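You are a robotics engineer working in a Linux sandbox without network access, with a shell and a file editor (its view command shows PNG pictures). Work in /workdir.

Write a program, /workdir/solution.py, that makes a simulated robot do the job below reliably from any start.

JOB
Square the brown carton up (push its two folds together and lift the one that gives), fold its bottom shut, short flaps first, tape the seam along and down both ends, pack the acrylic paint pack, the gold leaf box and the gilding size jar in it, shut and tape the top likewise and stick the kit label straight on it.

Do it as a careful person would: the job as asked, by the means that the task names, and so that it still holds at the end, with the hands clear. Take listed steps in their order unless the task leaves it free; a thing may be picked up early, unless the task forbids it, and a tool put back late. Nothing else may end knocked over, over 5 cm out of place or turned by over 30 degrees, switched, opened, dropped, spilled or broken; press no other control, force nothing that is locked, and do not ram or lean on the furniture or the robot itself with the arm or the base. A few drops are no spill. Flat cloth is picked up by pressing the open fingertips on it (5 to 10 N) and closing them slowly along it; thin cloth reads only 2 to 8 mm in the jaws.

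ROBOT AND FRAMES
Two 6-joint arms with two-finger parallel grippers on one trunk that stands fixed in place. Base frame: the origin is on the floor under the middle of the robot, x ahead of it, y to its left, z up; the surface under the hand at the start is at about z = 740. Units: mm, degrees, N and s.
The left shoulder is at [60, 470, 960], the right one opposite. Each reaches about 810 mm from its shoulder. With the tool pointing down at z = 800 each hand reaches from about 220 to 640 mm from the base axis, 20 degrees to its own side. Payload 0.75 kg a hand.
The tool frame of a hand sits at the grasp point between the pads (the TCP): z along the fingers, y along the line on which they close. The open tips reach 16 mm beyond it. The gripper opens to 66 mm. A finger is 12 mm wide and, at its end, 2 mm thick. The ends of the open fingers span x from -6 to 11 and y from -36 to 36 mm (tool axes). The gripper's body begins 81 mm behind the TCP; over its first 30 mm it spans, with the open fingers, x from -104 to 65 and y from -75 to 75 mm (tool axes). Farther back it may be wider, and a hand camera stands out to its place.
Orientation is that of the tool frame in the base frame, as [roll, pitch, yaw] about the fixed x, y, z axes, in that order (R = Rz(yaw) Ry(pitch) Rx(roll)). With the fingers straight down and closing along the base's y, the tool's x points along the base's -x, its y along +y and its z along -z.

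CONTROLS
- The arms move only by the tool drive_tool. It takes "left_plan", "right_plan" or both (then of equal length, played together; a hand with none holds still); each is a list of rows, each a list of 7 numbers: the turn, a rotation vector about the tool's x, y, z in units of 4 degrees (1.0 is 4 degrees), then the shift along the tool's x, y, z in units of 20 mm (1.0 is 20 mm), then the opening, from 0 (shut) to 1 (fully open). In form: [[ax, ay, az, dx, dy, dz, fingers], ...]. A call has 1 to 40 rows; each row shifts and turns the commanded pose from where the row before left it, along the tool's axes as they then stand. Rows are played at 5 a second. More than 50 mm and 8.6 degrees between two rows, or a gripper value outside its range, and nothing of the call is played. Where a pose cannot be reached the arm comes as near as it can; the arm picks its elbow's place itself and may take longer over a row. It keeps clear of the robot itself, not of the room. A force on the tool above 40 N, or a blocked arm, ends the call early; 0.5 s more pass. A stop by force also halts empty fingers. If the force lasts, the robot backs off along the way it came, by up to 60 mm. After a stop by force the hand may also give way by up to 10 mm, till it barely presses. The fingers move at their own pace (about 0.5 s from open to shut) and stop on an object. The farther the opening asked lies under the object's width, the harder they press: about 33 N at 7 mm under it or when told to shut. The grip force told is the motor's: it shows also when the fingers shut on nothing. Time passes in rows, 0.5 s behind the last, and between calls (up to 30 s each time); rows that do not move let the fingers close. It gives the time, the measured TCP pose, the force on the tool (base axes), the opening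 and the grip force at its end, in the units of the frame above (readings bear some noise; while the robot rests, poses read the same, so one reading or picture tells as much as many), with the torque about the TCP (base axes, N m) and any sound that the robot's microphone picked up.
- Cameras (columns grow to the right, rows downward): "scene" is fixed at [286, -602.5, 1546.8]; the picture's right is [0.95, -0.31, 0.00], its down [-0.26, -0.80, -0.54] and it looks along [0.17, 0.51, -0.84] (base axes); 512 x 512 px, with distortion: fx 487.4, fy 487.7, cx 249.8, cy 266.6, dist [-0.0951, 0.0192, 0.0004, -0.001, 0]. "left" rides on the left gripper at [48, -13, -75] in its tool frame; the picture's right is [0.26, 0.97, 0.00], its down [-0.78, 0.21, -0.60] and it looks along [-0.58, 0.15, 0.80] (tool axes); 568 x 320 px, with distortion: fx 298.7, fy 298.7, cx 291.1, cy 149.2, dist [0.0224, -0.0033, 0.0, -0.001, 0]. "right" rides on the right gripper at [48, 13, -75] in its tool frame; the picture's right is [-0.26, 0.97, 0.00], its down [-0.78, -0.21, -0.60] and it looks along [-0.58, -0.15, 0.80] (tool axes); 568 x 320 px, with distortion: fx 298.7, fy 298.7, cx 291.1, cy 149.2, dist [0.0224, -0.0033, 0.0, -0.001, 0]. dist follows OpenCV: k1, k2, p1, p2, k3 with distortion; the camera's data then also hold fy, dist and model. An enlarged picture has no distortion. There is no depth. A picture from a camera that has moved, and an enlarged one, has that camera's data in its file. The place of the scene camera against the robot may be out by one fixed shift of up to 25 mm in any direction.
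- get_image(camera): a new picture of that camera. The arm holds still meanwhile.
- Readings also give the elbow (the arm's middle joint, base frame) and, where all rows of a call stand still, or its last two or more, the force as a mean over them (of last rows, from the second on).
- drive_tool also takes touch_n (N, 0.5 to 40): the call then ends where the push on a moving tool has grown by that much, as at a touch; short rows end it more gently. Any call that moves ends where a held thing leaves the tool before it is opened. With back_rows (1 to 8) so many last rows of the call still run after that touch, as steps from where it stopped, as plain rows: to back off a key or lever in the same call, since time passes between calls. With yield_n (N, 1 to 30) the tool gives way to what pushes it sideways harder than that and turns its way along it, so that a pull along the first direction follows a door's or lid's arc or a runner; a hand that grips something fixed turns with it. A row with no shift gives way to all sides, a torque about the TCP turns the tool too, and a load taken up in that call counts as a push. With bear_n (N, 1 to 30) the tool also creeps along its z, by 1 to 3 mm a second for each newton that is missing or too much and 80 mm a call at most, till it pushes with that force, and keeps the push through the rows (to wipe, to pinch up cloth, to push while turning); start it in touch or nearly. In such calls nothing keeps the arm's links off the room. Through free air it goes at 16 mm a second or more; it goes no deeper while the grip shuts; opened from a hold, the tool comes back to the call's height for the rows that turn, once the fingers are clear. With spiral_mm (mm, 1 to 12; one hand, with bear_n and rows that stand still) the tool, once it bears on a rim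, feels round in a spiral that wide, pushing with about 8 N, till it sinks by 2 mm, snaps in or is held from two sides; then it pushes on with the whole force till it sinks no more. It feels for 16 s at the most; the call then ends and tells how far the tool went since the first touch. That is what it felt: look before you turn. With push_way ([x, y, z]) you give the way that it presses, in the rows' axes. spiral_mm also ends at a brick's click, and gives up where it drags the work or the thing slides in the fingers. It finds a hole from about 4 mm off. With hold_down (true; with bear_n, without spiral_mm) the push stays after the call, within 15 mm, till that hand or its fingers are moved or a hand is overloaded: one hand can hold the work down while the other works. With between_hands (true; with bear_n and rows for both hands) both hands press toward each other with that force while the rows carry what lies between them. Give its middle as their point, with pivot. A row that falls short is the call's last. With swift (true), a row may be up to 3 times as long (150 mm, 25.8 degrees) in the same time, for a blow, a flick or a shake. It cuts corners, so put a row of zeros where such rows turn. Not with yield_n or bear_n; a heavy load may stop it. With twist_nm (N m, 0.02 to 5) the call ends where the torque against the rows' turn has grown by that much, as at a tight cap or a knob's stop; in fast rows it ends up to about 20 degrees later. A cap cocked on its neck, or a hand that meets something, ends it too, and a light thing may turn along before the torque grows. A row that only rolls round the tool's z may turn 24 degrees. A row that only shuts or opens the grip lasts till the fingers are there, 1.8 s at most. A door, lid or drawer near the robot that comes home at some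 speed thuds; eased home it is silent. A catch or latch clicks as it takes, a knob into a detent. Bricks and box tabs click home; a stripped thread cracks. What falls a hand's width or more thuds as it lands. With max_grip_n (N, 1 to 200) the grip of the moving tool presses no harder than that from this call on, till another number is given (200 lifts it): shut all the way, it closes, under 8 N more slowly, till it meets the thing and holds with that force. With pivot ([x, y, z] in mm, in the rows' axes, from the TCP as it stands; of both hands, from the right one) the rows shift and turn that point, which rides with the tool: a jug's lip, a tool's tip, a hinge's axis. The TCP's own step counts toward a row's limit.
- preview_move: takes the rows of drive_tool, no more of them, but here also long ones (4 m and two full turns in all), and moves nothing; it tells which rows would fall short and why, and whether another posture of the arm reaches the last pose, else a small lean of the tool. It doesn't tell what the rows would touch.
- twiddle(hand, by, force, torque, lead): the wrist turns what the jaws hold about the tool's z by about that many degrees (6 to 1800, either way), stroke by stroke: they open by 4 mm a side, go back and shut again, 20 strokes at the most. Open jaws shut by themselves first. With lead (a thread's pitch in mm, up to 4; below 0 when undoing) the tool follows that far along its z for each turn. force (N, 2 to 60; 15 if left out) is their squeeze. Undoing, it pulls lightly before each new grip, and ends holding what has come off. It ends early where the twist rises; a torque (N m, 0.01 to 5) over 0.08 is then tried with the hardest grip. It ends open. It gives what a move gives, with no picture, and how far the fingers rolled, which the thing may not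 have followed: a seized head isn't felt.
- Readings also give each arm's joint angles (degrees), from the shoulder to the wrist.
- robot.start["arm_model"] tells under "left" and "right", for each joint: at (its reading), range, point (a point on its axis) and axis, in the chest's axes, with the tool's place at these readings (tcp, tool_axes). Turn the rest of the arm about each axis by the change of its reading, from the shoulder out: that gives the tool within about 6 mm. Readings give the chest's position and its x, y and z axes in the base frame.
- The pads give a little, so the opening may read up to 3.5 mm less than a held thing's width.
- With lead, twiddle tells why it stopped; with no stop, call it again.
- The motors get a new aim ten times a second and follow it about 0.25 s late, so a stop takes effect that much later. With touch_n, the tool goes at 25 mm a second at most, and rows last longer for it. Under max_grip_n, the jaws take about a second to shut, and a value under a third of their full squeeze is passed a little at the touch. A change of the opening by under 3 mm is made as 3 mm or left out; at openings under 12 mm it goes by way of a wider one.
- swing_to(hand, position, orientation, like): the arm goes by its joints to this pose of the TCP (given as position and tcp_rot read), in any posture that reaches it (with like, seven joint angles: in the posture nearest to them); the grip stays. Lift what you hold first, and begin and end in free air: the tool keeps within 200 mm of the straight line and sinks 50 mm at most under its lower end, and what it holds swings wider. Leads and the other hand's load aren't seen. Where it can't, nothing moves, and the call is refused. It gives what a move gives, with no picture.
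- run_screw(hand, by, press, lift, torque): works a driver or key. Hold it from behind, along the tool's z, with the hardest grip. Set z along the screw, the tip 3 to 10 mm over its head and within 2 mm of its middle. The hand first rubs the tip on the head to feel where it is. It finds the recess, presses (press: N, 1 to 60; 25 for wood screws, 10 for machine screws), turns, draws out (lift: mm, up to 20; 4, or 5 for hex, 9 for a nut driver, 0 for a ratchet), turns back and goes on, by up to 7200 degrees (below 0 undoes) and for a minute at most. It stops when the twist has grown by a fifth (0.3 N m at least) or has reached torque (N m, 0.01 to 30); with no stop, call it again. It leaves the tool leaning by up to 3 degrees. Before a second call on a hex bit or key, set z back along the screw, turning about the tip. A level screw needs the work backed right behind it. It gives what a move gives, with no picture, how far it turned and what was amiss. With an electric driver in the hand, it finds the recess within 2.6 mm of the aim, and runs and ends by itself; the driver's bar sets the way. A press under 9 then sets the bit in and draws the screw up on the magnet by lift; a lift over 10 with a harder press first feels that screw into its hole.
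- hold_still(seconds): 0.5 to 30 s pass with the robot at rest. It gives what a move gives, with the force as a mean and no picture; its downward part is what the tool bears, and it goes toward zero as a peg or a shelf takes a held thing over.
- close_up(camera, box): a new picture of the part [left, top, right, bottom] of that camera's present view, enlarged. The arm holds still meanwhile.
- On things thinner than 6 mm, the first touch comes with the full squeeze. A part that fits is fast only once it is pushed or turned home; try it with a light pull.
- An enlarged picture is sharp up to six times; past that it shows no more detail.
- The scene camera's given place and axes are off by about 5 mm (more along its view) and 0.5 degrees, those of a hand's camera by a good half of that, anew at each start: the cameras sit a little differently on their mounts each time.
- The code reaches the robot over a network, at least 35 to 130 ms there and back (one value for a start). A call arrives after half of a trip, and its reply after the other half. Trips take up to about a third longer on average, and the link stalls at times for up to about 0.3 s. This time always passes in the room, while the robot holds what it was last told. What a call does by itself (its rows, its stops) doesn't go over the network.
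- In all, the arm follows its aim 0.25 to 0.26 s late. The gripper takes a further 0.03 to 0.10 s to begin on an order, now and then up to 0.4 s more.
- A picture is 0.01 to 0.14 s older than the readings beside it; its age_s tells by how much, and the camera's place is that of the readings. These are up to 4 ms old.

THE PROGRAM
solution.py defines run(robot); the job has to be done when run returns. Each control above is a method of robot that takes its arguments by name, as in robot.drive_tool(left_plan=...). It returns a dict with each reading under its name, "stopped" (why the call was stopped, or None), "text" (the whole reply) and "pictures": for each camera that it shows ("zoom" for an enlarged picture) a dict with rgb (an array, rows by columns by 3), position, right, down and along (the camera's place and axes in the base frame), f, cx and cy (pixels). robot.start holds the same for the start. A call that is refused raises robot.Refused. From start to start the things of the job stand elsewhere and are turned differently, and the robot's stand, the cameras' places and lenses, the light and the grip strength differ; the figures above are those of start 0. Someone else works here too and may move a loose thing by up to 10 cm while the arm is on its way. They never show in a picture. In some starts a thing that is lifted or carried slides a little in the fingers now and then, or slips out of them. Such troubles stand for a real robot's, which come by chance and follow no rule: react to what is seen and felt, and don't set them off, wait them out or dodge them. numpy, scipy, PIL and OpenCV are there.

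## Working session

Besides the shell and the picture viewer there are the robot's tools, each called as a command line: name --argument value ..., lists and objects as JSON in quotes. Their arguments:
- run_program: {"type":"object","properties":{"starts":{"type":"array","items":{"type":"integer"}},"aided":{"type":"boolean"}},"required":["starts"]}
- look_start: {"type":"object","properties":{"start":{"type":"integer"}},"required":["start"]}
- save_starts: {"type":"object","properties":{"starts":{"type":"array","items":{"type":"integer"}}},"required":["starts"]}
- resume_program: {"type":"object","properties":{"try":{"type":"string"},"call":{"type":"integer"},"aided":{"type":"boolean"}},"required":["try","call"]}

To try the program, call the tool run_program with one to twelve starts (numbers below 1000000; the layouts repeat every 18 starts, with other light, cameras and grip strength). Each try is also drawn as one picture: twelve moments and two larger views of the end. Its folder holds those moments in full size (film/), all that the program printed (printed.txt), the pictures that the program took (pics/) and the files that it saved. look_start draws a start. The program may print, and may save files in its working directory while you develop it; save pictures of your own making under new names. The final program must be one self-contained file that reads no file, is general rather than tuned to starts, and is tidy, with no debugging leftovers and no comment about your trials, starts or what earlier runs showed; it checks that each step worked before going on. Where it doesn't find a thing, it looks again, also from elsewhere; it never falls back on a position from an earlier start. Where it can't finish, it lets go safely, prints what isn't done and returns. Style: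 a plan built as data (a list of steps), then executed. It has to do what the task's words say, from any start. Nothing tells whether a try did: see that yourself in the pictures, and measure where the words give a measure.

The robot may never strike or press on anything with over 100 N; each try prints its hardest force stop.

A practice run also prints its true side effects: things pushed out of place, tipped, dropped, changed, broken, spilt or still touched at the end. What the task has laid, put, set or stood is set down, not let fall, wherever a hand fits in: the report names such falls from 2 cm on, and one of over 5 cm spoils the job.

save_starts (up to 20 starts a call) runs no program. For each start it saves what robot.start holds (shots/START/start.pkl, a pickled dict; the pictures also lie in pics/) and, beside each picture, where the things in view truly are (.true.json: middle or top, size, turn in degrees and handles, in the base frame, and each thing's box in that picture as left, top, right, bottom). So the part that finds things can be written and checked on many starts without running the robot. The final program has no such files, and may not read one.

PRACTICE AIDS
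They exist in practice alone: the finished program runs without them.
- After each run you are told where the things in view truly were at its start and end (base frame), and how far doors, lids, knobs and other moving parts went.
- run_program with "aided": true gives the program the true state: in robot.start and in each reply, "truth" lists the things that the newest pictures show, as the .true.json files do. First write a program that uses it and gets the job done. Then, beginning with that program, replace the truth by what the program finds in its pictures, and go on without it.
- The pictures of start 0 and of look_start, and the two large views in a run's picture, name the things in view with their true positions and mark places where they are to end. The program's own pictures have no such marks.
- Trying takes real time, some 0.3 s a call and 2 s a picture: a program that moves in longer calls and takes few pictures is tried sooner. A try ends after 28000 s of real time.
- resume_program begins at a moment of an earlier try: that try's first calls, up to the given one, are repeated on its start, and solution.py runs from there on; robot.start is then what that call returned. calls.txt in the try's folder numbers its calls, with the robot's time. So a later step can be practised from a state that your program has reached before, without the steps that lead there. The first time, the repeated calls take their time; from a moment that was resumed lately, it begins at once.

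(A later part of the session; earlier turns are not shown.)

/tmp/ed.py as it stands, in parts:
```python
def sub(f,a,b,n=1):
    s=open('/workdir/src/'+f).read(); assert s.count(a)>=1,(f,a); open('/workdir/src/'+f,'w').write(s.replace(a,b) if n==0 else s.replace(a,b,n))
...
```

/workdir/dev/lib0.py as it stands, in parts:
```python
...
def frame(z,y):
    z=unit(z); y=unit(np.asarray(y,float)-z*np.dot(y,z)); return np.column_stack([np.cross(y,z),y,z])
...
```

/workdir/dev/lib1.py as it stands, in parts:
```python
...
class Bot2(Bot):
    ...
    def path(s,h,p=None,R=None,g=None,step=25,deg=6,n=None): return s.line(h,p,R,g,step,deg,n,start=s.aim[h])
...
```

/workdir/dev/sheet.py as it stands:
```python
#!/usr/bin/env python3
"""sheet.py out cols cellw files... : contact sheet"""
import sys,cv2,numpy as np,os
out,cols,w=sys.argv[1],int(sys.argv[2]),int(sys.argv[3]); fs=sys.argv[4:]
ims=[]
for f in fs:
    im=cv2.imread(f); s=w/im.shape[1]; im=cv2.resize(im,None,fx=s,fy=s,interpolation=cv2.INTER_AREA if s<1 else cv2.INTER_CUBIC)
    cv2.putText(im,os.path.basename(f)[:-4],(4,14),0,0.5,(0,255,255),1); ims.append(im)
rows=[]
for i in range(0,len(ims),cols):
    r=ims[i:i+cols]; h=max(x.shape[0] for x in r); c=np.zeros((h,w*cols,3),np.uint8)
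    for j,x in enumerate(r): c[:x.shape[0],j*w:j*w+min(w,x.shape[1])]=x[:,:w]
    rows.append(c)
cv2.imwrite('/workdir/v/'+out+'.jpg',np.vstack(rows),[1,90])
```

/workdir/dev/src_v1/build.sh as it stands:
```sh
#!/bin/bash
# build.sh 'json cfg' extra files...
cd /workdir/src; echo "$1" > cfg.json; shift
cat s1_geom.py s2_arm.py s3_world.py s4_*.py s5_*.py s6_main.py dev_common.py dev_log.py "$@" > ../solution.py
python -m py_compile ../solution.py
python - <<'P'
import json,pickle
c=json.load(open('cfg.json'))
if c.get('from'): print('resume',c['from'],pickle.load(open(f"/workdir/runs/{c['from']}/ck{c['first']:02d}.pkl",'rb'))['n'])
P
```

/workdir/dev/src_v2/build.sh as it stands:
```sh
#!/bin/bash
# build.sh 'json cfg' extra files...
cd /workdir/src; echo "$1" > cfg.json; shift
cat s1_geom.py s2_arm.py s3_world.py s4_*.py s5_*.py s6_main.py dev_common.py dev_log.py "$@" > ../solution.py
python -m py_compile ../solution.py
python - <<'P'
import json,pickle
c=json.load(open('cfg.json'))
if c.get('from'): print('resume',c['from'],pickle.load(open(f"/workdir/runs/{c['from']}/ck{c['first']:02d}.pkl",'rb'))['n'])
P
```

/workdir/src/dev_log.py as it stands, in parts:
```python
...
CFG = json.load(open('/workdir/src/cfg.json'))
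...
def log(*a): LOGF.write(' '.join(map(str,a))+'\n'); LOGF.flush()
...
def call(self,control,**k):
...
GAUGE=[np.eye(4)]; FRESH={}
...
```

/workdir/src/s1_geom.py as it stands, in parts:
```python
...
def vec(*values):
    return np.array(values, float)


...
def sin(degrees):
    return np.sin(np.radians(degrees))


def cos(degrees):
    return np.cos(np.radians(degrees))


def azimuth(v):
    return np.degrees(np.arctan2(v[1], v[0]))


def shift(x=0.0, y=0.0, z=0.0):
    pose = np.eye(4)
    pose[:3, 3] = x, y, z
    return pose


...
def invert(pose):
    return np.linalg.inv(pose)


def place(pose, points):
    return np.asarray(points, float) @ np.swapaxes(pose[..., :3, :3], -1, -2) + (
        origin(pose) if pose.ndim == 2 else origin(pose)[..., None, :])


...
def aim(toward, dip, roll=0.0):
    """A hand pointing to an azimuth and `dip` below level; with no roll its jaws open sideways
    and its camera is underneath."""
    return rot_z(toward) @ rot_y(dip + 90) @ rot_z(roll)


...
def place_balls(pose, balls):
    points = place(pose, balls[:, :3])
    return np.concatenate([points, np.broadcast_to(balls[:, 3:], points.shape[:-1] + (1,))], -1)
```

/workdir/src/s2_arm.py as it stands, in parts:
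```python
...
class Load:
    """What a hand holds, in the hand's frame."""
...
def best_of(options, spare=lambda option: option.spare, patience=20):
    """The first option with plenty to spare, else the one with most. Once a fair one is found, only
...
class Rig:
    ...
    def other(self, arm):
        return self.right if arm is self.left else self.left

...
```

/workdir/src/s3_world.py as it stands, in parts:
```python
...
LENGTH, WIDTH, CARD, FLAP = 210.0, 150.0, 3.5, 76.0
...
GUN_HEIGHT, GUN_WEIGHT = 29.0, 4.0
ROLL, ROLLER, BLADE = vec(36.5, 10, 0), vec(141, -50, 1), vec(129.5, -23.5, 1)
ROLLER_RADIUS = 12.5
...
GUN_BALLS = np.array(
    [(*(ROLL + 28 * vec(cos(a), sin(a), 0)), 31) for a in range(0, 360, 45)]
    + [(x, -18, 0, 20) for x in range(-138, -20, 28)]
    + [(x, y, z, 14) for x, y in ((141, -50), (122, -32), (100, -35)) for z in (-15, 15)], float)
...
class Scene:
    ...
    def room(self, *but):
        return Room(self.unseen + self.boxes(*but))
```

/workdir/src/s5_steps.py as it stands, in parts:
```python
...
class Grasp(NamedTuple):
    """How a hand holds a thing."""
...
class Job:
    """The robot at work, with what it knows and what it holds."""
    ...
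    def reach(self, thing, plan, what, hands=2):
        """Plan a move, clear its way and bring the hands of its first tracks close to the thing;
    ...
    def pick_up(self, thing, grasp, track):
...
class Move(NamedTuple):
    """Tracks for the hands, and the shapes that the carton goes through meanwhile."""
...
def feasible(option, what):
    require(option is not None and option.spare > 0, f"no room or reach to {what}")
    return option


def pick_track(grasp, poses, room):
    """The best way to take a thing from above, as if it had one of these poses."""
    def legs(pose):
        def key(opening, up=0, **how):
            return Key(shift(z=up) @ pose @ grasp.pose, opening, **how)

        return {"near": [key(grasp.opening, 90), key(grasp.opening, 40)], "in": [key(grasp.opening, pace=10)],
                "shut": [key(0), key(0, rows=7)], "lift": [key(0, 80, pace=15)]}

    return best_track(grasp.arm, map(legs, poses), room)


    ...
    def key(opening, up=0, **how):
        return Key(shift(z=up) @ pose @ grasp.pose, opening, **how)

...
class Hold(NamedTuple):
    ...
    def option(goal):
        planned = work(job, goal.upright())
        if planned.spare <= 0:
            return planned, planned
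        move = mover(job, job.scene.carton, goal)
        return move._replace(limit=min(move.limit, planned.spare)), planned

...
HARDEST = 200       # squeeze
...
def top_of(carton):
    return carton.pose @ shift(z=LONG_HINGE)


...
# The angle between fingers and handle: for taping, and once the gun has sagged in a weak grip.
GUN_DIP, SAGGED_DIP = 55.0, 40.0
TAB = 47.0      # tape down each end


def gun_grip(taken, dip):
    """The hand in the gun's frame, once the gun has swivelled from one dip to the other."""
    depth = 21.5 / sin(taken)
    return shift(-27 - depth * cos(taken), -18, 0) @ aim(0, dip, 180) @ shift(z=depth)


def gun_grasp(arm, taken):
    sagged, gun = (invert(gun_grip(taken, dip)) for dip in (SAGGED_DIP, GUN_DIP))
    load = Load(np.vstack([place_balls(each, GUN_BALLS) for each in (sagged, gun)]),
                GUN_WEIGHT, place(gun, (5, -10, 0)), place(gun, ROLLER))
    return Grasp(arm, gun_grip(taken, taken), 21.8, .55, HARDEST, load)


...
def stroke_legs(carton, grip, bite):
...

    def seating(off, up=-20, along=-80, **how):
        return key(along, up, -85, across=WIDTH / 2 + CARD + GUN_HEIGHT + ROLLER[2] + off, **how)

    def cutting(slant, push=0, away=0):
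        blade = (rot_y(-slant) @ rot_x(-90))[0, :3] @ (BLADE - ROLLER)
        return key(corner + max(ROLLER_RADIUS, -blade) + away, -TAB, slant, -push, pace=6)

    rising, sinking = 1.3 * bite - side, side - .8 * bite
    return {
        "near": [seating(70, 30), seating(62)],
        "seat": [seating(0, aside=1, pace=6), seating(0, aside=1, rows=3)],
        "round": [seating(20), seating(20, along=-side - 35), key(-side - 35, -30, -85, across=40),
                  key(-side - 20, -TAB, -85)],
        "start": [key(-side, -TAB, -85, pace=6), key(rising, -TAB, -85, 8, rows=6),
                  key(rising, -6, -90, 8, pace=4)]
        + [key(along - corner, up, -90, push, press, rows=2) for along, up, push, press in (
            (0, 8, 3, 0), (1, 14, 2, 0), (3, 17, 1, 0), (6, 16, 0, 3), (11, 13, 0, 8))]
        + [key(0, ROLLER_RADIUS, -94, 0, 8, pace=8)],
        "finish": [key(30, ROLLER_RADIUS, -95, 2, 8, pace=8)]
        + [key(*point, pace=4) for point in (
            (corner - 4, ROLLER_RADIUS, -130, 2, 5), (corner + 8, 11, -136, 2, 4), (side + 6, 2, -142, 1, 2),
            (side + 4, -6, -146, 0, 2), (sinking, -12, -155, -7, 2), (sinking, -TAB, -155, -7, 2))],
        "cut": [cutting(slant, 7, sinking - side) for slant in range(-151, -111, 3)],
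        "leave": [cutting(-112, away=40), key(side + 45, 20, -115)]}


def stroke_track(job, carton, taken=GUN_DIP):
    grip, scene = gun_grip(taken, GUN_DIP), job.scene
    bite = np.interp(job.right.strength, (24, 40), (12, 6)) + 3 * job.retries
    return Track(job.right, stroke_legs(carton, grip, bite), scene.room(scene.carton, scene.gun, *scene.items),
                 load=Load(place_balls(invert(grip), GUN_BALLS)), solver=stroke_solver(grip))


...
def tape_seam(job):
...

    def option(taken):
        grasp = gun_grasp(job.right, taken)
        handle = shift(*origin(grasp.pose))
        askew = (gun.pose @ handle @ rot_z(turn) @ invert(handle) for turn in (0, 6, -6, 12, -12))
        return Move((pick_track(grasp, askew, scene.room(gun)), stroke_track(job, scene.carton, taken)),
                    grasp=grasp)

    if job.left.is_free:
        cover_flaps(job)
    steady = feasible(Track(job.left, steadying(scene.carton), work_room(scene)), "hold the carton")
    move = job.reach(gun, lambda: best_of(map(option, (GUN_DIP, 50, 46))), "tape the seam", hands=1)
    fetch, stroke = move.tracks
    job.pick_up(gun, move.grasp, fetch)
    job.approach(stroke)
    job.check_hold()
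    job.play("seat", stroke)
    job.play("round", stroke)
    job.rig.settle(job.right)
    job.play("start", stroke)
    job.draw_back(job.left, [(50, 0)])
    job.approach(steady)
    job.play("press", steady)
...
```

View /workdir/v/a.jpg

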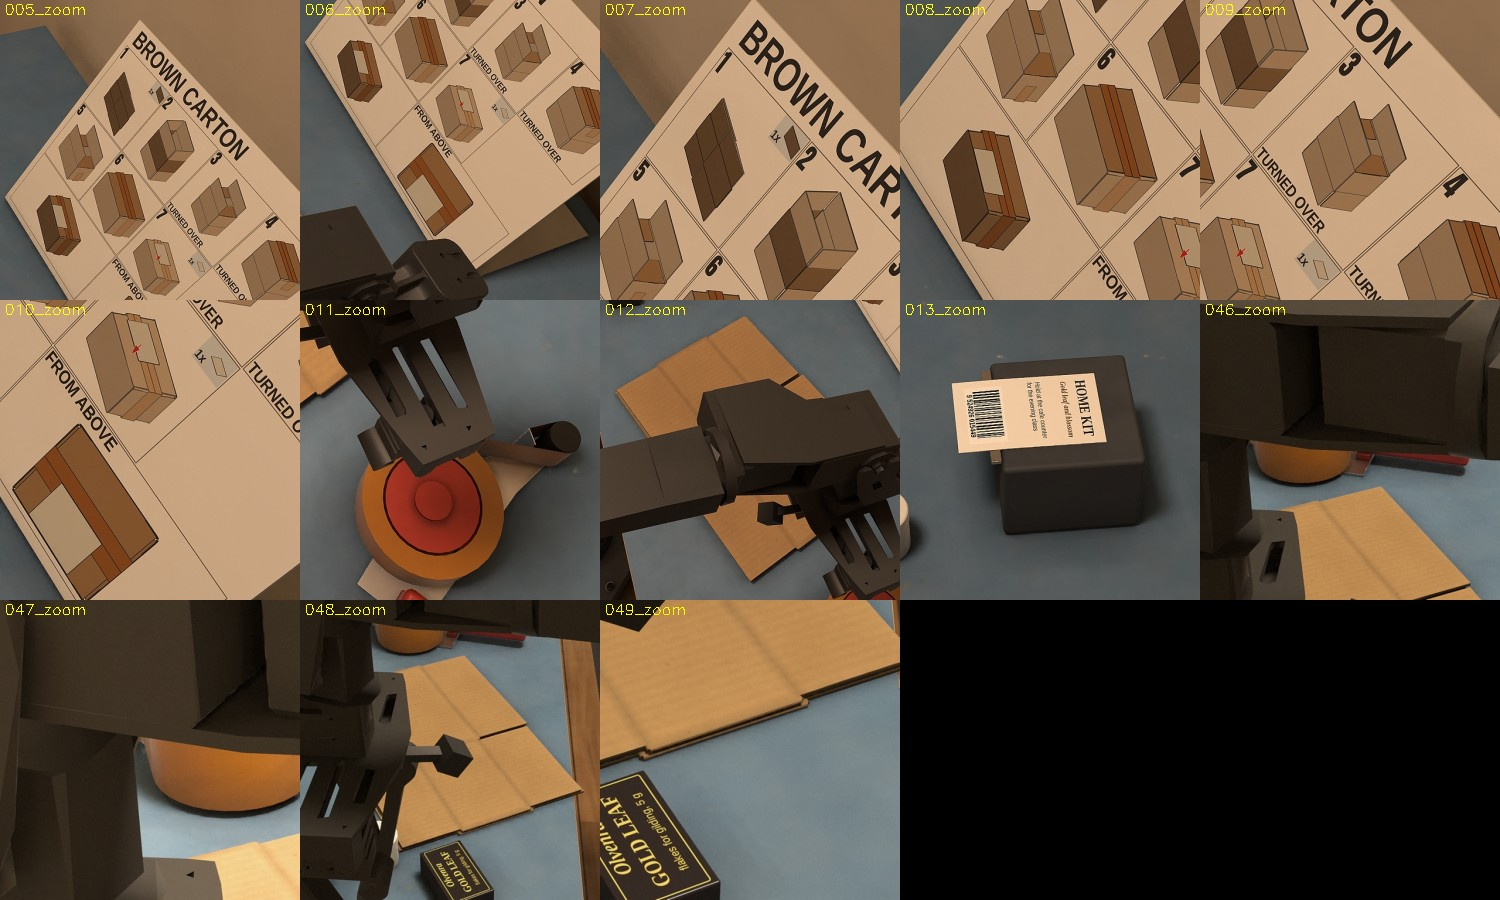

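```bash
cd /workdir/src; cat /tmp/ed.py; python - <<'P'
import sys; sys.path.insert(0,'/tmp')
from ed import *
f='s5_steps.py'
sub(f,'''GUN_DIP, SAGGED_DIP = 55.0, 40.0
TAB = 47.0      # tape down each end


def gun_grip(taken, dip):
    """The hand in the gun's frame, once the gun has swivelled from one dip to the other."""
    depth = 21.5 / sin(taken)
    return shift(-27 - depth * cos(taken), -18, 0) @ aim(0, dip, 180) @ shift(z=depth)


def gun_grasp(arm, taken):
    sagged, gun = (invert(gun_grip(taken, dip)) for dip in (SAGGED_DIP, GUN_DIP))
    load = Load(np.vstack([place_balls(each, GUN_BALLS) for each in (sagged, gun)]),
                GUN_WEIGHT, place(gun, (5, -10, 0)), place(gun, ROLLER))
    return Grasp(arm, gun_grip(taken, taken), 21.8, .55, HARDEST, load)
''','''GUN_DIP, SAGGED_DIP = 55.0, 35.0
TAB = 43.0      # tape down each end


def gun_grip(dip):
    """The hand in the gun's frame. The pads' middle is on the handle's axis, or else the gun
    would swivel whenever it yields in the jaws."""
    return shift(-40, -18, 0) @ aim(0, dip, 180) @ shift(z=14)


def gun_grasp(arm, dip):
    sagged, gun = invert(gun_grip(SAGGED_DIP)), invert(gun_grip(GUN_DIP))
    load = Load(np.vstack([place_balls(each, GUN_BALLS) for each in (sagged, gun)]),
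                GUN_WEIGHT, place(gun, (5, -10, 0)), place(gun, ROLLER))
    return Grasp(arm, gun_grip(dip), 21.8, .55, HARDEST, load)
''')
sub(f,'[seating(70, 30), seating(62)]','[seating(82, 30), seating(74)]')
sub(f,'''def stroke_track(job, carton, taken=GUN_DIP):
    grip, scene = gun_grip(taken, GUN_DIP), job.scene''','''def stroke_track(job, carton):
    grip, scene = gun_grip(GUN_DIP), job.scene''')
sub(f,'''    def option(taken):
        grasp = gun_grasp(job.right, taken)''','''    def option(dip):
        grasp = gun_grasp(job.right, dip)''')
sub(f,'''        return Move((pick_track(grasp, askew, scene.room(gun)), stroke_track(job, scene.carton, taken)),
                    grasp=grasp)
''','''        return Move((pick_track(grasp, askew, scene.room(gun), 100), stroke), grasp=grasp)
''')
sub(f,'''    move = job.reach(gun, lambda: best_of(map(option, (GUN_DIP, 50, 46))), "tape the seam", hands=1)
    fetch, stroke = move.tracks
    job.pick_up(gun, move.grasp, fetch)
''','''    stroke = feasible(stroke_track(job, scene.carton), "tape the seam")
    move = job.reach(gun, lambda: best_of(map(option, (GUN_DIP, 50, 46))), "take the tape gun", hands=1)
    job.pick_up(gun, move.grasp, move.tracks[0])
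''')
sub(f,'return Move((pick_track(grasp, askew, scene.room(gun), 100), stroke), grasp=grasp)','return Move((pick_track(grasp, askew, scene.room(gun), 100),), grasp=grasp)')
sub(f,'def pick_track(grasp, poses, room):','def pick_track(grasp, poses, room, lift=80):')
sub(f,'"lift": [key(0, 80, pace=15)]','"lift": [key(0, lift, pace=15)]')
sub(f,'''            (0, 8, 3, 0), (1, 14, 2, 0), (3, 17, 1, 0), (6, 16, 0, 3), (11, 13, 0, 8))]
        + [key(0, ROLLER_RADIUS, -94, 0, 8, pace=8)],''','''            (0, 8, 3, 0), (1, 15, 2, 0), (3, 21, 1, 0), (CFG['land'], 20, 0, 0), (CFG['land']+5, 14, 0, 8))]
        + [key(-50, ROLLER_RADIUS, -89, 1, 8, pace=6), key(0, ROLLER_RADIUS, -94, 0, 8, pace=8)],''')
P
grep -n "put_track(grasp, home" s5_steps.py; ./build.sh '{"rec":1,"from":"076_start36","first":17,"upto":18,"land":10,"setbacks":0,"snap":["start","finish","cut"],"split":["finish"],"chunk":2,"zoom":[200,90,380,270],"watch":["red tape gun","brown carton"]}'
```

```text
def sub(f,a,b,n=1):
    s=open('/workdir/src/'+f).read(); assert s.count(a)>=1,(f,a); open('/workdir/src/'+f,'w').write(s.replace(a,b) if n==0 else s.replace(a,b,n))
def between(f,a,b,new):
    s=open('/workdir/src/'+f).read(); i=s.index(a); j=s.index(b,i) if b else len(s); open('/workdir/src/'+f,'w').write(s[:i]+new+s[j:])
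93:        self.set_down(feasible(put_track(grasp, home, self.scene.room()), f"put the {thing.name} back"))
resume 076_start36 569
```

resume_program --try "076_start36" --call 569 --aided true

```text
start 36: the program ran to its end; ended at 1372 s after 73 calls; force stops 0; side effects: none; picture: runs/085_start36/film.png
truly, at the start (base frame, mm): brown carton middle [408.0, -153.0, 742.0], turned -72.0 degrees; acrylic paint pack middle [326.0, 235.0, 754.0], turned -7.0 degrees; brown carton inside top [366.0, -167.0, 818.0], turned -72.0 degrees; gold leaf box middle [314.0, 109.0, 756.0], turned 82.0 degrees; gilding size jar middle [406.0, 82.0, 760.0], turned -163.0 degrees; kit label middle [539.0, 113.0, 815.0], turned -102.0 degrees; brown carton left bottom flap middle [318.0, -151.0, 748.0], turned to 0.0 degrees (shut 90.0, open 0.0); brown carton front bottom flap middle [324.0, -181.0, 742.0], turned to 0.0 degrees (shut 90.0, open 0.0); brown carton left wall middle [399.0, -125.0, 748.0], turned to 2.0 degrees (shut 90.0, open 0.0); brown carton left top flap middle [480.0, -98.0, 748.0], turned to 0.0 degrees (shut 90.0, open 0.0); brown carton front top flap middle [493.0, -126.0, 742.0], turned to 0.0 degrees (shut 90.0, open 0.0); brown carton back bottom flap middle [370.0, -323.0, 751.0], turned to 0.0 degrees (shut 90.0, open 0.0); brown carton back wall middle [455.0, -296.0, 751.0], turned to 178.0 degrees (shut 90.0, open 0.0); brown carton back top flap middle [539.0, -268.0, 751.0], turned to 0.0 degrees (shut 90.0, open 0.0); label feeder middle [564.0, 108.0, 777.0], turned -102.0 degrees
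truly, at the end (base frame, mm): brown carton middle [431.0, -113.0, 792.0], turned -56.0 degrees; kit label middle [539.0, 113.0, 815.0], turned -102.0 degrees; brown carton right top flap middle [407.0, -214.0, 839.0], turned to 89.9 degrees (shut 90.0, open 0.0); brown carton right wall middle [428.0, -245.0, 792.0], turned to 89.3 degrees (shut 90.0, open 0.0); brown carton left top flap middle [330.0, -100.0, 839.0], turned to 89.9 degrees (shut 90.0, open 0.0); brown carton left wall middle [308.0, -69.0, 792.0], turned to 89.3 degrees (shut 90.0, open 0.0); brown carton back top flap middle [337.0, -180.0, 843.0], turned to 90.2 degrees (shut 90.0, open 0.0); brown carton front top flap middle [400.0, -135.0, 843.0], turned to 90.2 degrees (shut 90.0, open 0.0); brown carton back wall middle [305.0, -201.0, 792.0], turned to 90.7 degrees (shut 90.0, open 0.0); red tape gun middle [472.0, -545.0, 769.0], turned 34.0 degrees; leaflet middle [787.0, -136.0, 873.0], turned -87.0 degrees; label feeder middle [564.0, 108.0, 777.0], turned -102.0 degrees
truly, parts that move: brown carton left bottom flap turns from 90 (shut) to 0 (open) degrees: 0 at the start, 0 to 0 on the way, 0 at the end; brown carton front bottom flap turns from 90 (shut) to 0 (open) degrees: 0 at the start, 0 to 0 on the way, 0 at the end; brown carton left wall turns from 90 (shut) to 0 (open) degrees: 2 at the start, 2 to 89.3 on the way, 89.3 at the end; brown carton left top flap turns from 90 (shut) to 0 (open) degrees: 0 at the start, 0 to 90 on the way, 89.9 at the end; brown carton front top flap turns from 90 (shut) to 0 (open) degrees: 0 at the start, 0 to 90.2 on the way, 90.2 at the end; brown carton back bottom flap turns from 90 (shut) to 0 (open) degrees: 0 at the start, 0 to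 0 on the way, 0 at the end; brown carton back wall turns from 90 (shut) to 0 (open) degrees: 178 at the start, 90.7 to 178 on the way, 90.7 at the end; brown carton back top flap turns from 90 (shut) to 0 (open) degrees: 0 at the start, 0 to 90.3 on the way, 90.2 at the end
```

```bash
cd /workdir; grep -v "confirm\|in hand" runs/085_start36/log.txt | sed 's/  */ /g' | cut -c1-150; ls runs/085_start36/pics | grep png | tail -8
```

```text
== 17 tape the top (call 569, t 0, real 0)
 572 find None [140/180 d0.9 n6 p2] tape gun [ 465.5 -552.2] 34 err [-0.7 -0.2] -0.6
 587 lift r [ 447 -586 854] e[-2.5 -1. -3.6] r0.9 F[ -1 0 -10] w21.8
 594 seat r [ 362 -322 991] e[ 1. -1.1 -3.2] r0.8 F[-6 -1 -6] w21.8
 595 round r [ 487 -312 968] e[ 1.8 -2. -2.5] r0.4 F[-8 -2 -2] w21.8
 heard: rip, rip, rip, rip, rip
 heard: rip
 601 start r [ 396 -176 1038] e[ 4.7 -2.8 6.6] r1.2 F[-2 -5 2] w21.8
 true [[431.0, -113.0, 792.0], -56.0, 90] [[399.0, -195.0, 1001.0], -36.0, 91]
 603 away l [ 333 -108 898] e[-2.7 0.4 -3.8] r1.1 F[ 0 1 -5] w62.4
 607 press l [383 -79 851] e[-0.4 0.7 -0.9] r0.5 F[-6 7 17] w0.0
 heard: rip, rip, rip, rip
 heard: rip
 609 finish r [ 272 7 1013] e[-0. 3.6 2.6] r1.8 F[ 0 -10 -3] w22.2
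 true [[431.0, -113.0, 792.0], -56.0, 90] [[283.0, -28.0, 996.0], -56.0, 90]
 611 finish r [243 48 978] e[ 0.7 0.4 -0.4] r1.7 F[ 1 -12 -3] w21.8
 true [[431.0, -113.0, 792.0], -56.0, 90] [[255.0, 11.0, 966.0], -57.0, 90]
 heard: rip
 613 finish r [243 54 937] e[ 6.3 -1.7 2.1] r1.2 F[ -2 -10 -4] w24.4
 true [[431.0, -113.0, 792.0], -56.0, 90] [[252.0, 14.0, 927.0], -62.0, 91]
 heard: snap, rip
 615 finish r [243 53 908] e[ 6.5 -2.8 3.7] r1.3 F[-3 5 0] w24.6
 true [[431.0, -113.0, 792.0], -56.0, 90] [[251.0, 13.0, 897.0], -63.0, 91]
 heard: snap
 617 cut r [299 -29 984] e[ 6.3 -2.5 10.5] r1.4 F[-4 11 -1] w24.8
 true [[431.0, -113.0, 792.0], -56.0, 90] [[298.0, -55.0, 949.0], -77.0, 87]
 625 down r [ 449 -583 758] e[-0.6 1.8 -0.9] r0.3 F[-3 2 2] w21.8
 628 find None [347/416 d0.5 n28 p3] up [ 367.6 -158. 792.2] az 123.9 tilt 0 sh 91 fl [90. 90. 90. 90.] [90. 90. 90. 90.]
 true up [ 368.1 -158.9 792.1] az 124.2 tilt 0 sh 91 fl [90. 90. 90. 90.] [0. 0. 0. 0.]
 639 find None [260/286 d0.6 n1 p3] up [ 367.7 -158.2 792.2] az 124.0 tilt 0 sh 91 fl [90. 90. 90. 90.] [90. 90. 90. 90.]
 true up [ 368.1 -158.9 792.1] az 124.2 tilt 0 sh 91 fl [90. 90. 90. 90.] [0. 0. 0. 0.]
end 642 real 194
694_left.png
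696_right.png
697_zoom.png
700_left.png
702_right.png
703_zoom.png
704_left.png
705_right.png
```

```bash
cd /workdir; ls runs/085_start36/*.pkl | tail -12; python - <<'P'
import pickle,glob,cv2,numpy as np
ims=[]
for f in sorted(glob.glob('/workdir/runs/085_start36/p*.pkl'))[-9:]:
    d=pickle.load(open(f,'rb')); im=d['shot']['rgb'][...,::-1]; cv2.imwrite('/tmp/'+f[-9:-4]+'_'+d['cam']+'.jpg',im)
P
python dev/sheet.py a 3 520 /tmp/p06[23]*.jpg /tmp/p064*.jpg; rm /tmp/p06*.jpg
```

```text
runs/085_start36/p0584.pkl
runs/085_start36/p0629.pkl
runs/085_start36/p0630.pkl
runs/085_start36/p0632.pkl
runs/085_start36/p0634.pkl
runs/085_start36/p0635.pkl
runs/085_start36/p0637.pkl
runs/085_start36/p0639.pkl
runs/085_start36/p0640.pkl
runs/085_start36/p0641.pkl
runs/085_start36/p0642.pkl
runs/085_start36/start.pkl
```

View /workdir/v/a.jpg

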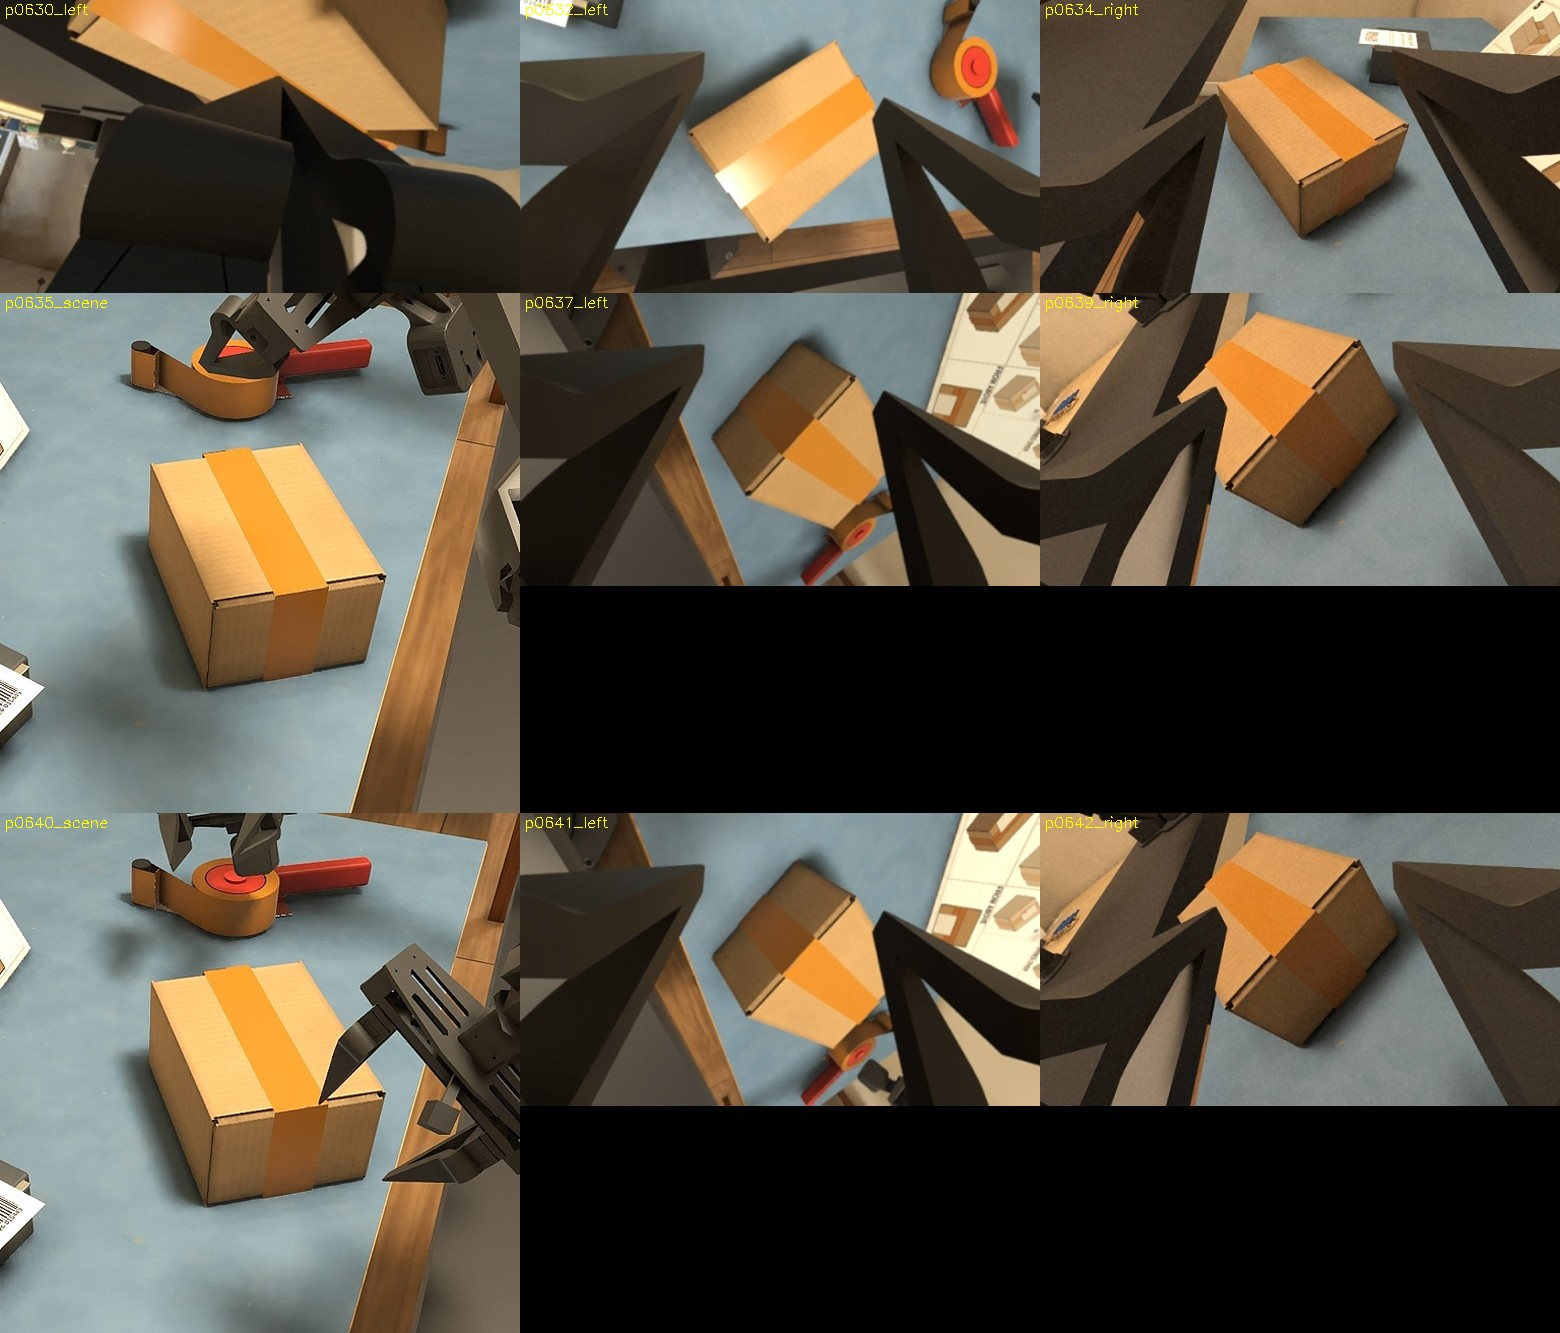

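```bash
cd /workdir/src; python - <<'P'
import sys; sys.path.insert(0,'/tmp')
from ed import *
f='s5_steps.py'
sub(f,'''        return key(corner + max(ROLLER_RADIUS, -blade) + away, -TAB, slant, -push, pace=6)
''','''        up = np.interp(slant, (-155, -120), (bite - TAB, 3 - TAB))
        return key(corner + max(ROLLER_RADIUS, -blade) + away, up, slant, -push, pace=6)
''')
sub(f,"(sinking, -12, -155, -7, 2), (sinking, -TAB, -155, -7, 2))]","(sinking, -12, -155, -7, 2), (sinking, bite - TAB, -155, -7, 2))]")
P
./build.sh '{"rec":1,"from":"076_start36","first":17,"land":20,"setbacks":0,"snap":["in","peel","lay","press","dab"],"zoom":[150,130,370,350],"watch":["kit label"],"mute":["near"]}'
```

```text
resume 076_start36 569
```

resume_program --try "076_start36" --call 569 --aided true

```text
start 36: the program ran to its end; ended at 1431 s after 107 calls; force stops 0; side effects: none; picture: runs/086_start36/film.png
truly, at the start (base frame, mm): brown carton middle [408.0, -153.0, 742.0], turned -72.0 degrees; acrylic paint pack middle [326.0, 235.0, 754.0], turned -7.0 degrees; brown carton inside top [366.0, -167.0, 818.0], turned -72.0 degrees; gold leaf box middle [314.0, 109.0, 756.0], turned 82.0 degrees; gilding size jar middle [406.0, 82.0, 760.0], turned -163.0 degrees; kit label middle [539.0, 113.0, 815.0], turned -102.0 degrees; brown carton left bottom flap middle [318.0, -151.0, 748.0], turned to 0.0 degrees (shut 90.0, open 0.0); brown carton front bottom flap middle [324.0, -181.0, 742.0], turned to 0.0 degrees (shut 90.0, open 0.0); brown carton left wall middle [399.0, -125.0, 748.0], turned to 2.0 degrees (shut 90.0, open 0.0); brown carton left top flap middle [480.0, -98.0, 748.0], turned to 0.0 degrees (shut 90.0, open 0.0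); brown carton front top flap middle [493.0, -126.0, 742.0], turned to 0.0 degrees (shut 90.0, open 0.0); brown carton back bottom flap middle [370.0, -323.0, 751.0], turned to 0.0 degrees (shut 90.0, open 0.0); brown carton back wall middle [455.0, -296.0, 751.0], turned to 178.0 degrees (shut 90.0, open 0.0); brown carton back top flap middle [539.0, -268.0, 751.0], turned to 0.0 degrees (shut 90.0, open 0.0); label feeder middle [564.0, 108.0, 777.0], turned -102.0 degrees
truly, at the end (base frame, mm): brown carton middle [430.0, -113.0, 792.0], turned -56.0 degrees; kit label middle [346.0, -174.0, 845.0], turned -145.0 degrees; brown carton left top flap middle [329.0, -100.0, 839.0], turned to 89.9 degrees (shut 90.0, open 0.0); brown carton back top flap middle [336.0, -179.0, 843.0], turned to 90.2 degrees (shut 90.0, open 0.0); brown carton front top flap middle [399.0, -134.0, 843.0], turned to 90.2 degrees (shut 90.0, open 0.0); brown carton left wall middle [307.0, -68.0, 792.0], turned to 89.3 degrees (shut 90.0, open 0.0); brown carton back wall middle [304.0, -201.0, 792.0], turned to 90.7 degrees (shut 90.0, open 0.0); brown carton right wall middle [428.0, -245.0, 792.0], turned to 89.3 degrees (shut 90.0, open 0.0); label feeder middle [564.0, 108.0, 777.0], turned -102.0 degrees
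truly, parts that move: brown carton left bottom flap turns from 90 (shut) to 0 (open) degrees: 0 at the start, 0 to 89.7 on the way, 89.7 at the end; brown carton front bottom flap turns from 90 (shut) to 0 (open) degrees: 0 at the start, 0 to 0 on the way, 0 at the end; brown carton left wall turns from 90 (shut) to 0 (open) degrees: 2 at the start, 2 to 89.3 on the way, 89.3 at the end; brown carton left top flap turns from 90 (shut) to 0 (open) degrees: 0 at the start, 0 to 90 on the way, 89.9 at the end; brown carton front top flap turns from 90 (shut) to 0 (open) degrees: 0 at the start, 0 to 90.3 on the way, 90.2 at the end; brown carton back bottom flap turns from 90 (shut) to 0 (open) degrees: 0 at the start, 0 to 0 on the way, 0 at the end; brown carton back wall turns from 90 (shut) to 0 (open) degrees: 178 at the start, 90.7 to 178 on the way, 90.7 at the end; brown carton back top flap turns from 90 (shut) to 0 (open) degrees: 0 at the start, 0 to 90.3 on the way, 90.2 at the end
```

```bash
cd /workdir; grep -v "confirm\|in hand" runs/086_start36/log.txt | sed 's/  */ /g' | cut -c1-150 | tail -n +7; python dev/sheet.py a 3 500 $(ls runs/086_start36/snap*.jpg | tail -6)
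```

```text
 592 seat r [ 362 -322 991] e[ 1.3 -1.2 -3.2] r0.5 F[-7 -3 -4] w21.8
 593 round r [ 487 -314 967] e[ 2.1 -4.3 -3.5] r0.3 F[-8 -2 -2] w21.8
 heard: rip, rip, rip, rip, rip
 heard: rip
 599 start r [ 395 -176 1035] e[ 3.5 -3.3 3.6] r0.6 F[-2 -6 2] w21.8
 600 away l [ 333 -108 898] e[-2.8 0.4 -3.9] r0.8 F[ 0 0 -5] w62.3
 607 press l [383 -78 851] e[ 0. 1.4 -1. ] r0.5 F[-1 4 17] w0.0
 true [[539.0, 113.0, 815.0], -102.0, 0]
 heard: rip, rip, rip, rip
 heard: rip, rip
 heard: snap, rip
 611 finish r [241 53 916] e[ 4.7 -3.2 0.3] r1.4 F[-3 5 -2] w24.5
 heard: snap
 612 cut r [296 -29 982] e[ 4.2 -2.7 5.4] r2.0 F[-1 14 -3] w24.6
 613 leave r [ 265 16 1031] e[ 3.3 -1.8 -3.9] r1.0 F[ 0 -1 -10] w22.7
 621 down r [ 452 -586 759] e[ 2.2 -0.3 0.5] r0.6 F[-5 3 3] w21.8
 622 open r [ 450 -587 757] e[ 1.1 -1.7 -0.6] r0.3 F[-4 4 4] w31.8
 623 leave r [ 450 -585 848] e[0.5 0.1 0.1] r0.5 F[-1 1 -5] w31.8
 624 leave l [385 -77 879] e[ 1.6 2. -3.3] r0.6 F[ 0 0 -5] w0.0
 624 find None [314/351 d0.5 n15 p3] up [ 367.7 -157.9 792.2] az 124.1 tilt 0 sh 91 fl [90. 90. 90. 90.] [90. 90. 90. 90.]
 true up [ 368.1 -158.9 792.1] az 124.2 tilt 0 sh 91 fl [90. 90. 90. 90.] [0. 0. 0. 0.]
 635 find None [256/275 d0.6 n1 p3] up [ 367.7 -158.1 792.2] az 124.0 tilt 0 sh 91 fl [90. 90. 90. 90.] [90. 90. 90. 90.]
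 true up [ 368.1 -158.9 792.1] az 124.2 tilt 0 sh 91 fl [90. 90. 90. 90.] [0. 0. 0. 0.]
== 18 stick the label on (call 638, t 1367, real 193)
 651 in l [495 120 820] e[-1. -1.1 1.6] r0.6 F[-5 4 4] w29.9
 true [[539.0, 113.0, 815.0], -102.0, 0]
 653 shut l [497 119 826] e[ 1.1 -1.9 5.6] r0.7 F[ 0 0 -3] w0.2
 654 peel l [530 113 944] e[-1.3 -0.4 -0.6] r0.5 F[-1 -1 -6] w0.2
 true [[555.0, 111.0, 907.0], -103.0, 55]
 662 lay l [ 320 -142 858] e[ 0.8 -0.3 4.7] r0.3 F[ 1 -3 4] w0.2
 true [[348.0, -176.0, 854.0], -145.0, 2]
 668 press r [ 366 -209 851] e[0.8 0.9 1.8] r0.4 F[ 2 0 12] w39.4
 true [[348.0, -176.0, 854.0], -145.0, 0]
 670 leave l [286 -93 892] e[ 0. -0.8 -1.3] r0.2 F[ 4 -9 -6] w13.3
 672 dab r [ 317 -140 904] e[-1.6 1.1 -1. ] r0.2 F[-1 -2 -6] w38.8
 true [[346.0, -174.0, 845.0], -145.0, 0]
 673 find None [140/168 d0.9 n14 p3] up [ 367.1 -158.3 792.2] az 124.1 tilt 0 sh 91 fl [90. 90. 90. 90.] [90. 90. 90. 90.]
 true up [ 367.2 -158.6 792.1] az 124.2 tilt 0 sh 91 fl [90. 90. 90. 90.] [0. 0. 0. 0.]
end 676 real 275
```

View /workdir/v/a.jpg

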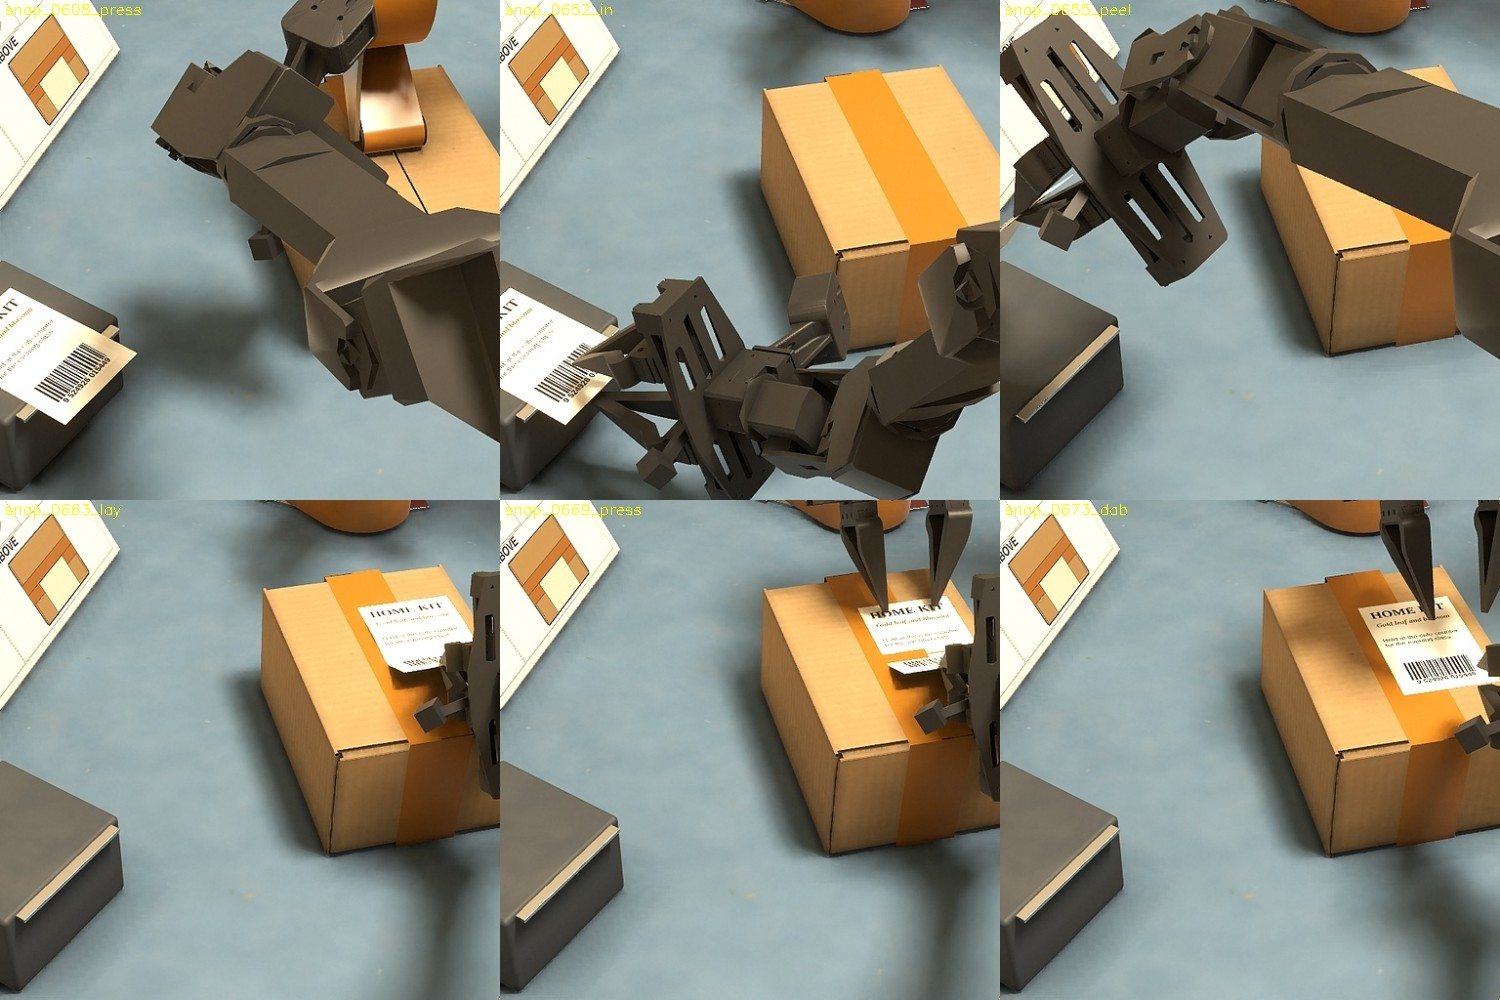

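```bash
cd /workdir/src; python - <<'P'
import sys; sys.path.insert(0,'/tmp')
from ed import *
f='s5_steps.py'
sub(f,"(CFG['land'], 20, 0, 0), (CFG['land']+5, 14, 0, 8)","(11, 20, 0, 0), (16, 14, 0, 8)")
sub(f,"TAB = 43.0","TAB = 29.0")
sub(f,"(-155, -120), (bite - TAB, 3 - TAB))","(-155, -120), (16 - TAB, 8 - TAB))")
sub(f,"(sinking, -12, -155, -7, 2), (sinking, bite - TAB, -155, -7, 2))]","(sinking, -10, -155, -7, 2), (sinking, 16 - TAB, -155, -7, 2))]")
sub(f,"side - .8 * bite","side - .6 * bite")
P
cat > /tmp/e5.py <<'E'
def gun_state(rig,tag):
    r=rig.call('get_image',camera='scene')
    for t in r['truth']:
        if 'tape gun' in t['name']:
            top=top_of(JOB[0].scene.carton)@shift(z=CARD/2); f=lambda p: place(invert(top),place(GAUGE[0],p))
            c,h=f(t['centre']),f(t['handles'][0]); s=azimuth((c-h)[[0,2]])-np.degrees(math.atan2(17.5,93))
            roller=c[[0,2]]+141*vec(cos(s),sin(s))-50*vec(sin(s),-cos(s))
            s2=azimuth((c-h)[[0,2]])+np.degrees(math.atan2(17.5,93)); roller=c[[0,2]]+141*vec(cos(s2),sin(s2))-50*vec(sin(s2),-cos(s2))
            log('       slant %.0f'%s2,'roller',roller,'across %.0f'%(c[1]+1.5*(c[1]-h[1])))
JOB=[]
_ji=Job.__init__
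def ji(s,r): _ji(s,r); JOB.append(s)
Job.__init__=ji
def snap(rig,tag): gun_state(rig,tag)
E
./build.sh '{"rec":1,"from":"076_start36","first":17,"upto":18,"setbacks":0,"snap":["round","finish","cut"],"split":["cut"],"chunk":5}' /tmp/e5.py
```

```text
resume 076_start36 569
```

resume_program --try "076_start36" --call 569 --aided true

```text
start 36: the program ran to its end; ended at 1367 s after 73 calls; force stops 0; side effects: none; picture: runs/087_start36/film.png
truly, at the start (base frame, mm): brown carton middle [408.0, -153.0, 742.0], turned -72.0 degrees; acrylic paint pack middle [326.0, 235.0, 754.0], turned -7.0 degrees; brown carton inside top [366.0, -167.0, 818.0], turned -72.0 degrees; gold leaf box middle [314.0, 109.0, 756.0], turned 82.0 degrees; gilding size jar middle [406.0, 82.0, 760.0], turned -163.0 degrees; kit label middle [539.0, 113.0, 815.0], turned -102.0 degrees; brown carton left bottom flap middle [318.0, -151.0, 748.0], turned to 0.0 degrees (shut 90.0, open 0.0); brown carton front bottom flap middle [324.0, -181.0, 742.0], turned to 0.0 degrees (shut 90.0, open 0.0); brown carton left wall middle [399.0, -125.0, 748.0], turned to 2.0 degrees (shut 90.0, open 0.0); brown carton left top flap middle [480.0, -98.0, 748.0], turned to 0.0 degrees (shut 90.0, open 0.0); brown carton front top flap middle [493.0, -126.0, 742.0], turned to 0.0 degrees (shut 90.0, open 0.0); brown carton back bottom flap middle [370.0, -323.0, 751.0], turned to 0.0 degrees (shut 90.0, open 0.0); brown carton back wall middle [455.0, -296.0, 751.0], turned to 178.0 degrees (shut 90.0, open 0.0); brown carton back top flap middle [539.0, -268.0, 751.0], turned to 0.0 degrees (shut 90.0, open 0.0); label feeder middle [564.0, 108.0, 777.0],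 turned -102.0 degrees
truly, at the end (base frame, mm): brown carton middle [431.0, -113.0, 792.0], turned -56.0 degrees; kit label middle [539.0, 113.0, 815.0], turned -102.0 degrees; brown carton right top flap middle [406.0, -214.0, 839.0], turned to 89.9 degrees (shut 90.0, open 0.0); brown carton right wall middle [428.0, -245.0, 792.0], turned to 89.3 degrees (shut 90.0, open 0.0); brown carton left top flap middle [330.0, -100.0, 839.0], turned to 89.9 degrees (shut 90.0, open 0.0); brown carton left wall middle [308.0, -69.0, 792.0], turned to 89.3 degrees (shut 90.0, open 0.0); brown carton back top flap middle [337.0, -180.0, 843.0], turned to 90.2 degrees (shut 90.0, open 0.0); brown carton front top flap middle [399.0, -135.0, 843.0], turned to 90.2 degrees (shut 90.0, open 0.0); brown carton back wall middle [305.0, -201.0, 792.0], turned to 90.7 degrees (shut 90.0, open 0.0); red tape gun middle [476.0, -547.0, 769.0], turned 35.0 degrees; leaflet middle [787.0, -136.0, 873.0], turned -87.0 degrees; label feeder middle [564.0, 108.0, 777.0], turned -102.0 degrees
truly, parts that move: brown carton left bottom flap turns from 90 (shut) to 0 (open) degrees: 0 at the start, 0 to 0 on the way, 0 at the end; brown carton front bottom flap turns from 90 (shut) to 0 (open) degrees: 0 at the start, 0 to 0 on the way, 0 at the end; brown carton left wall turns from 90 (shut) to 0 (open) degrees: 2 at the start, 2 to 89.3 on the way, 89.3 at the end; brown carton left top flap turns from 90 (shut) to 0 (open) degrees: 0 at the start, 0 to 90 on the way, 89.9 at the end; brown carton front top flap turns from 90 (shut) to 0 (open) degrees: 0 at the start, 0 to 90.3 on the way, 90.2 at the end; brown carton back bottom flap turns from 90 (shut) to 0 (open) degrees: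 0 at the start, 0 to 0 on the way, 0 at the end; brown carton back wall turns from 90 (shut) to 0 (open) degrees: 178 at the start, 90.7 to 178 on the way, 90.7 at the end; brown carton back top flap turns from 90 (shut) to 0 (open) degrees: 0 at the start, 0 to 90.3 on the way, 90.2 at the end
```

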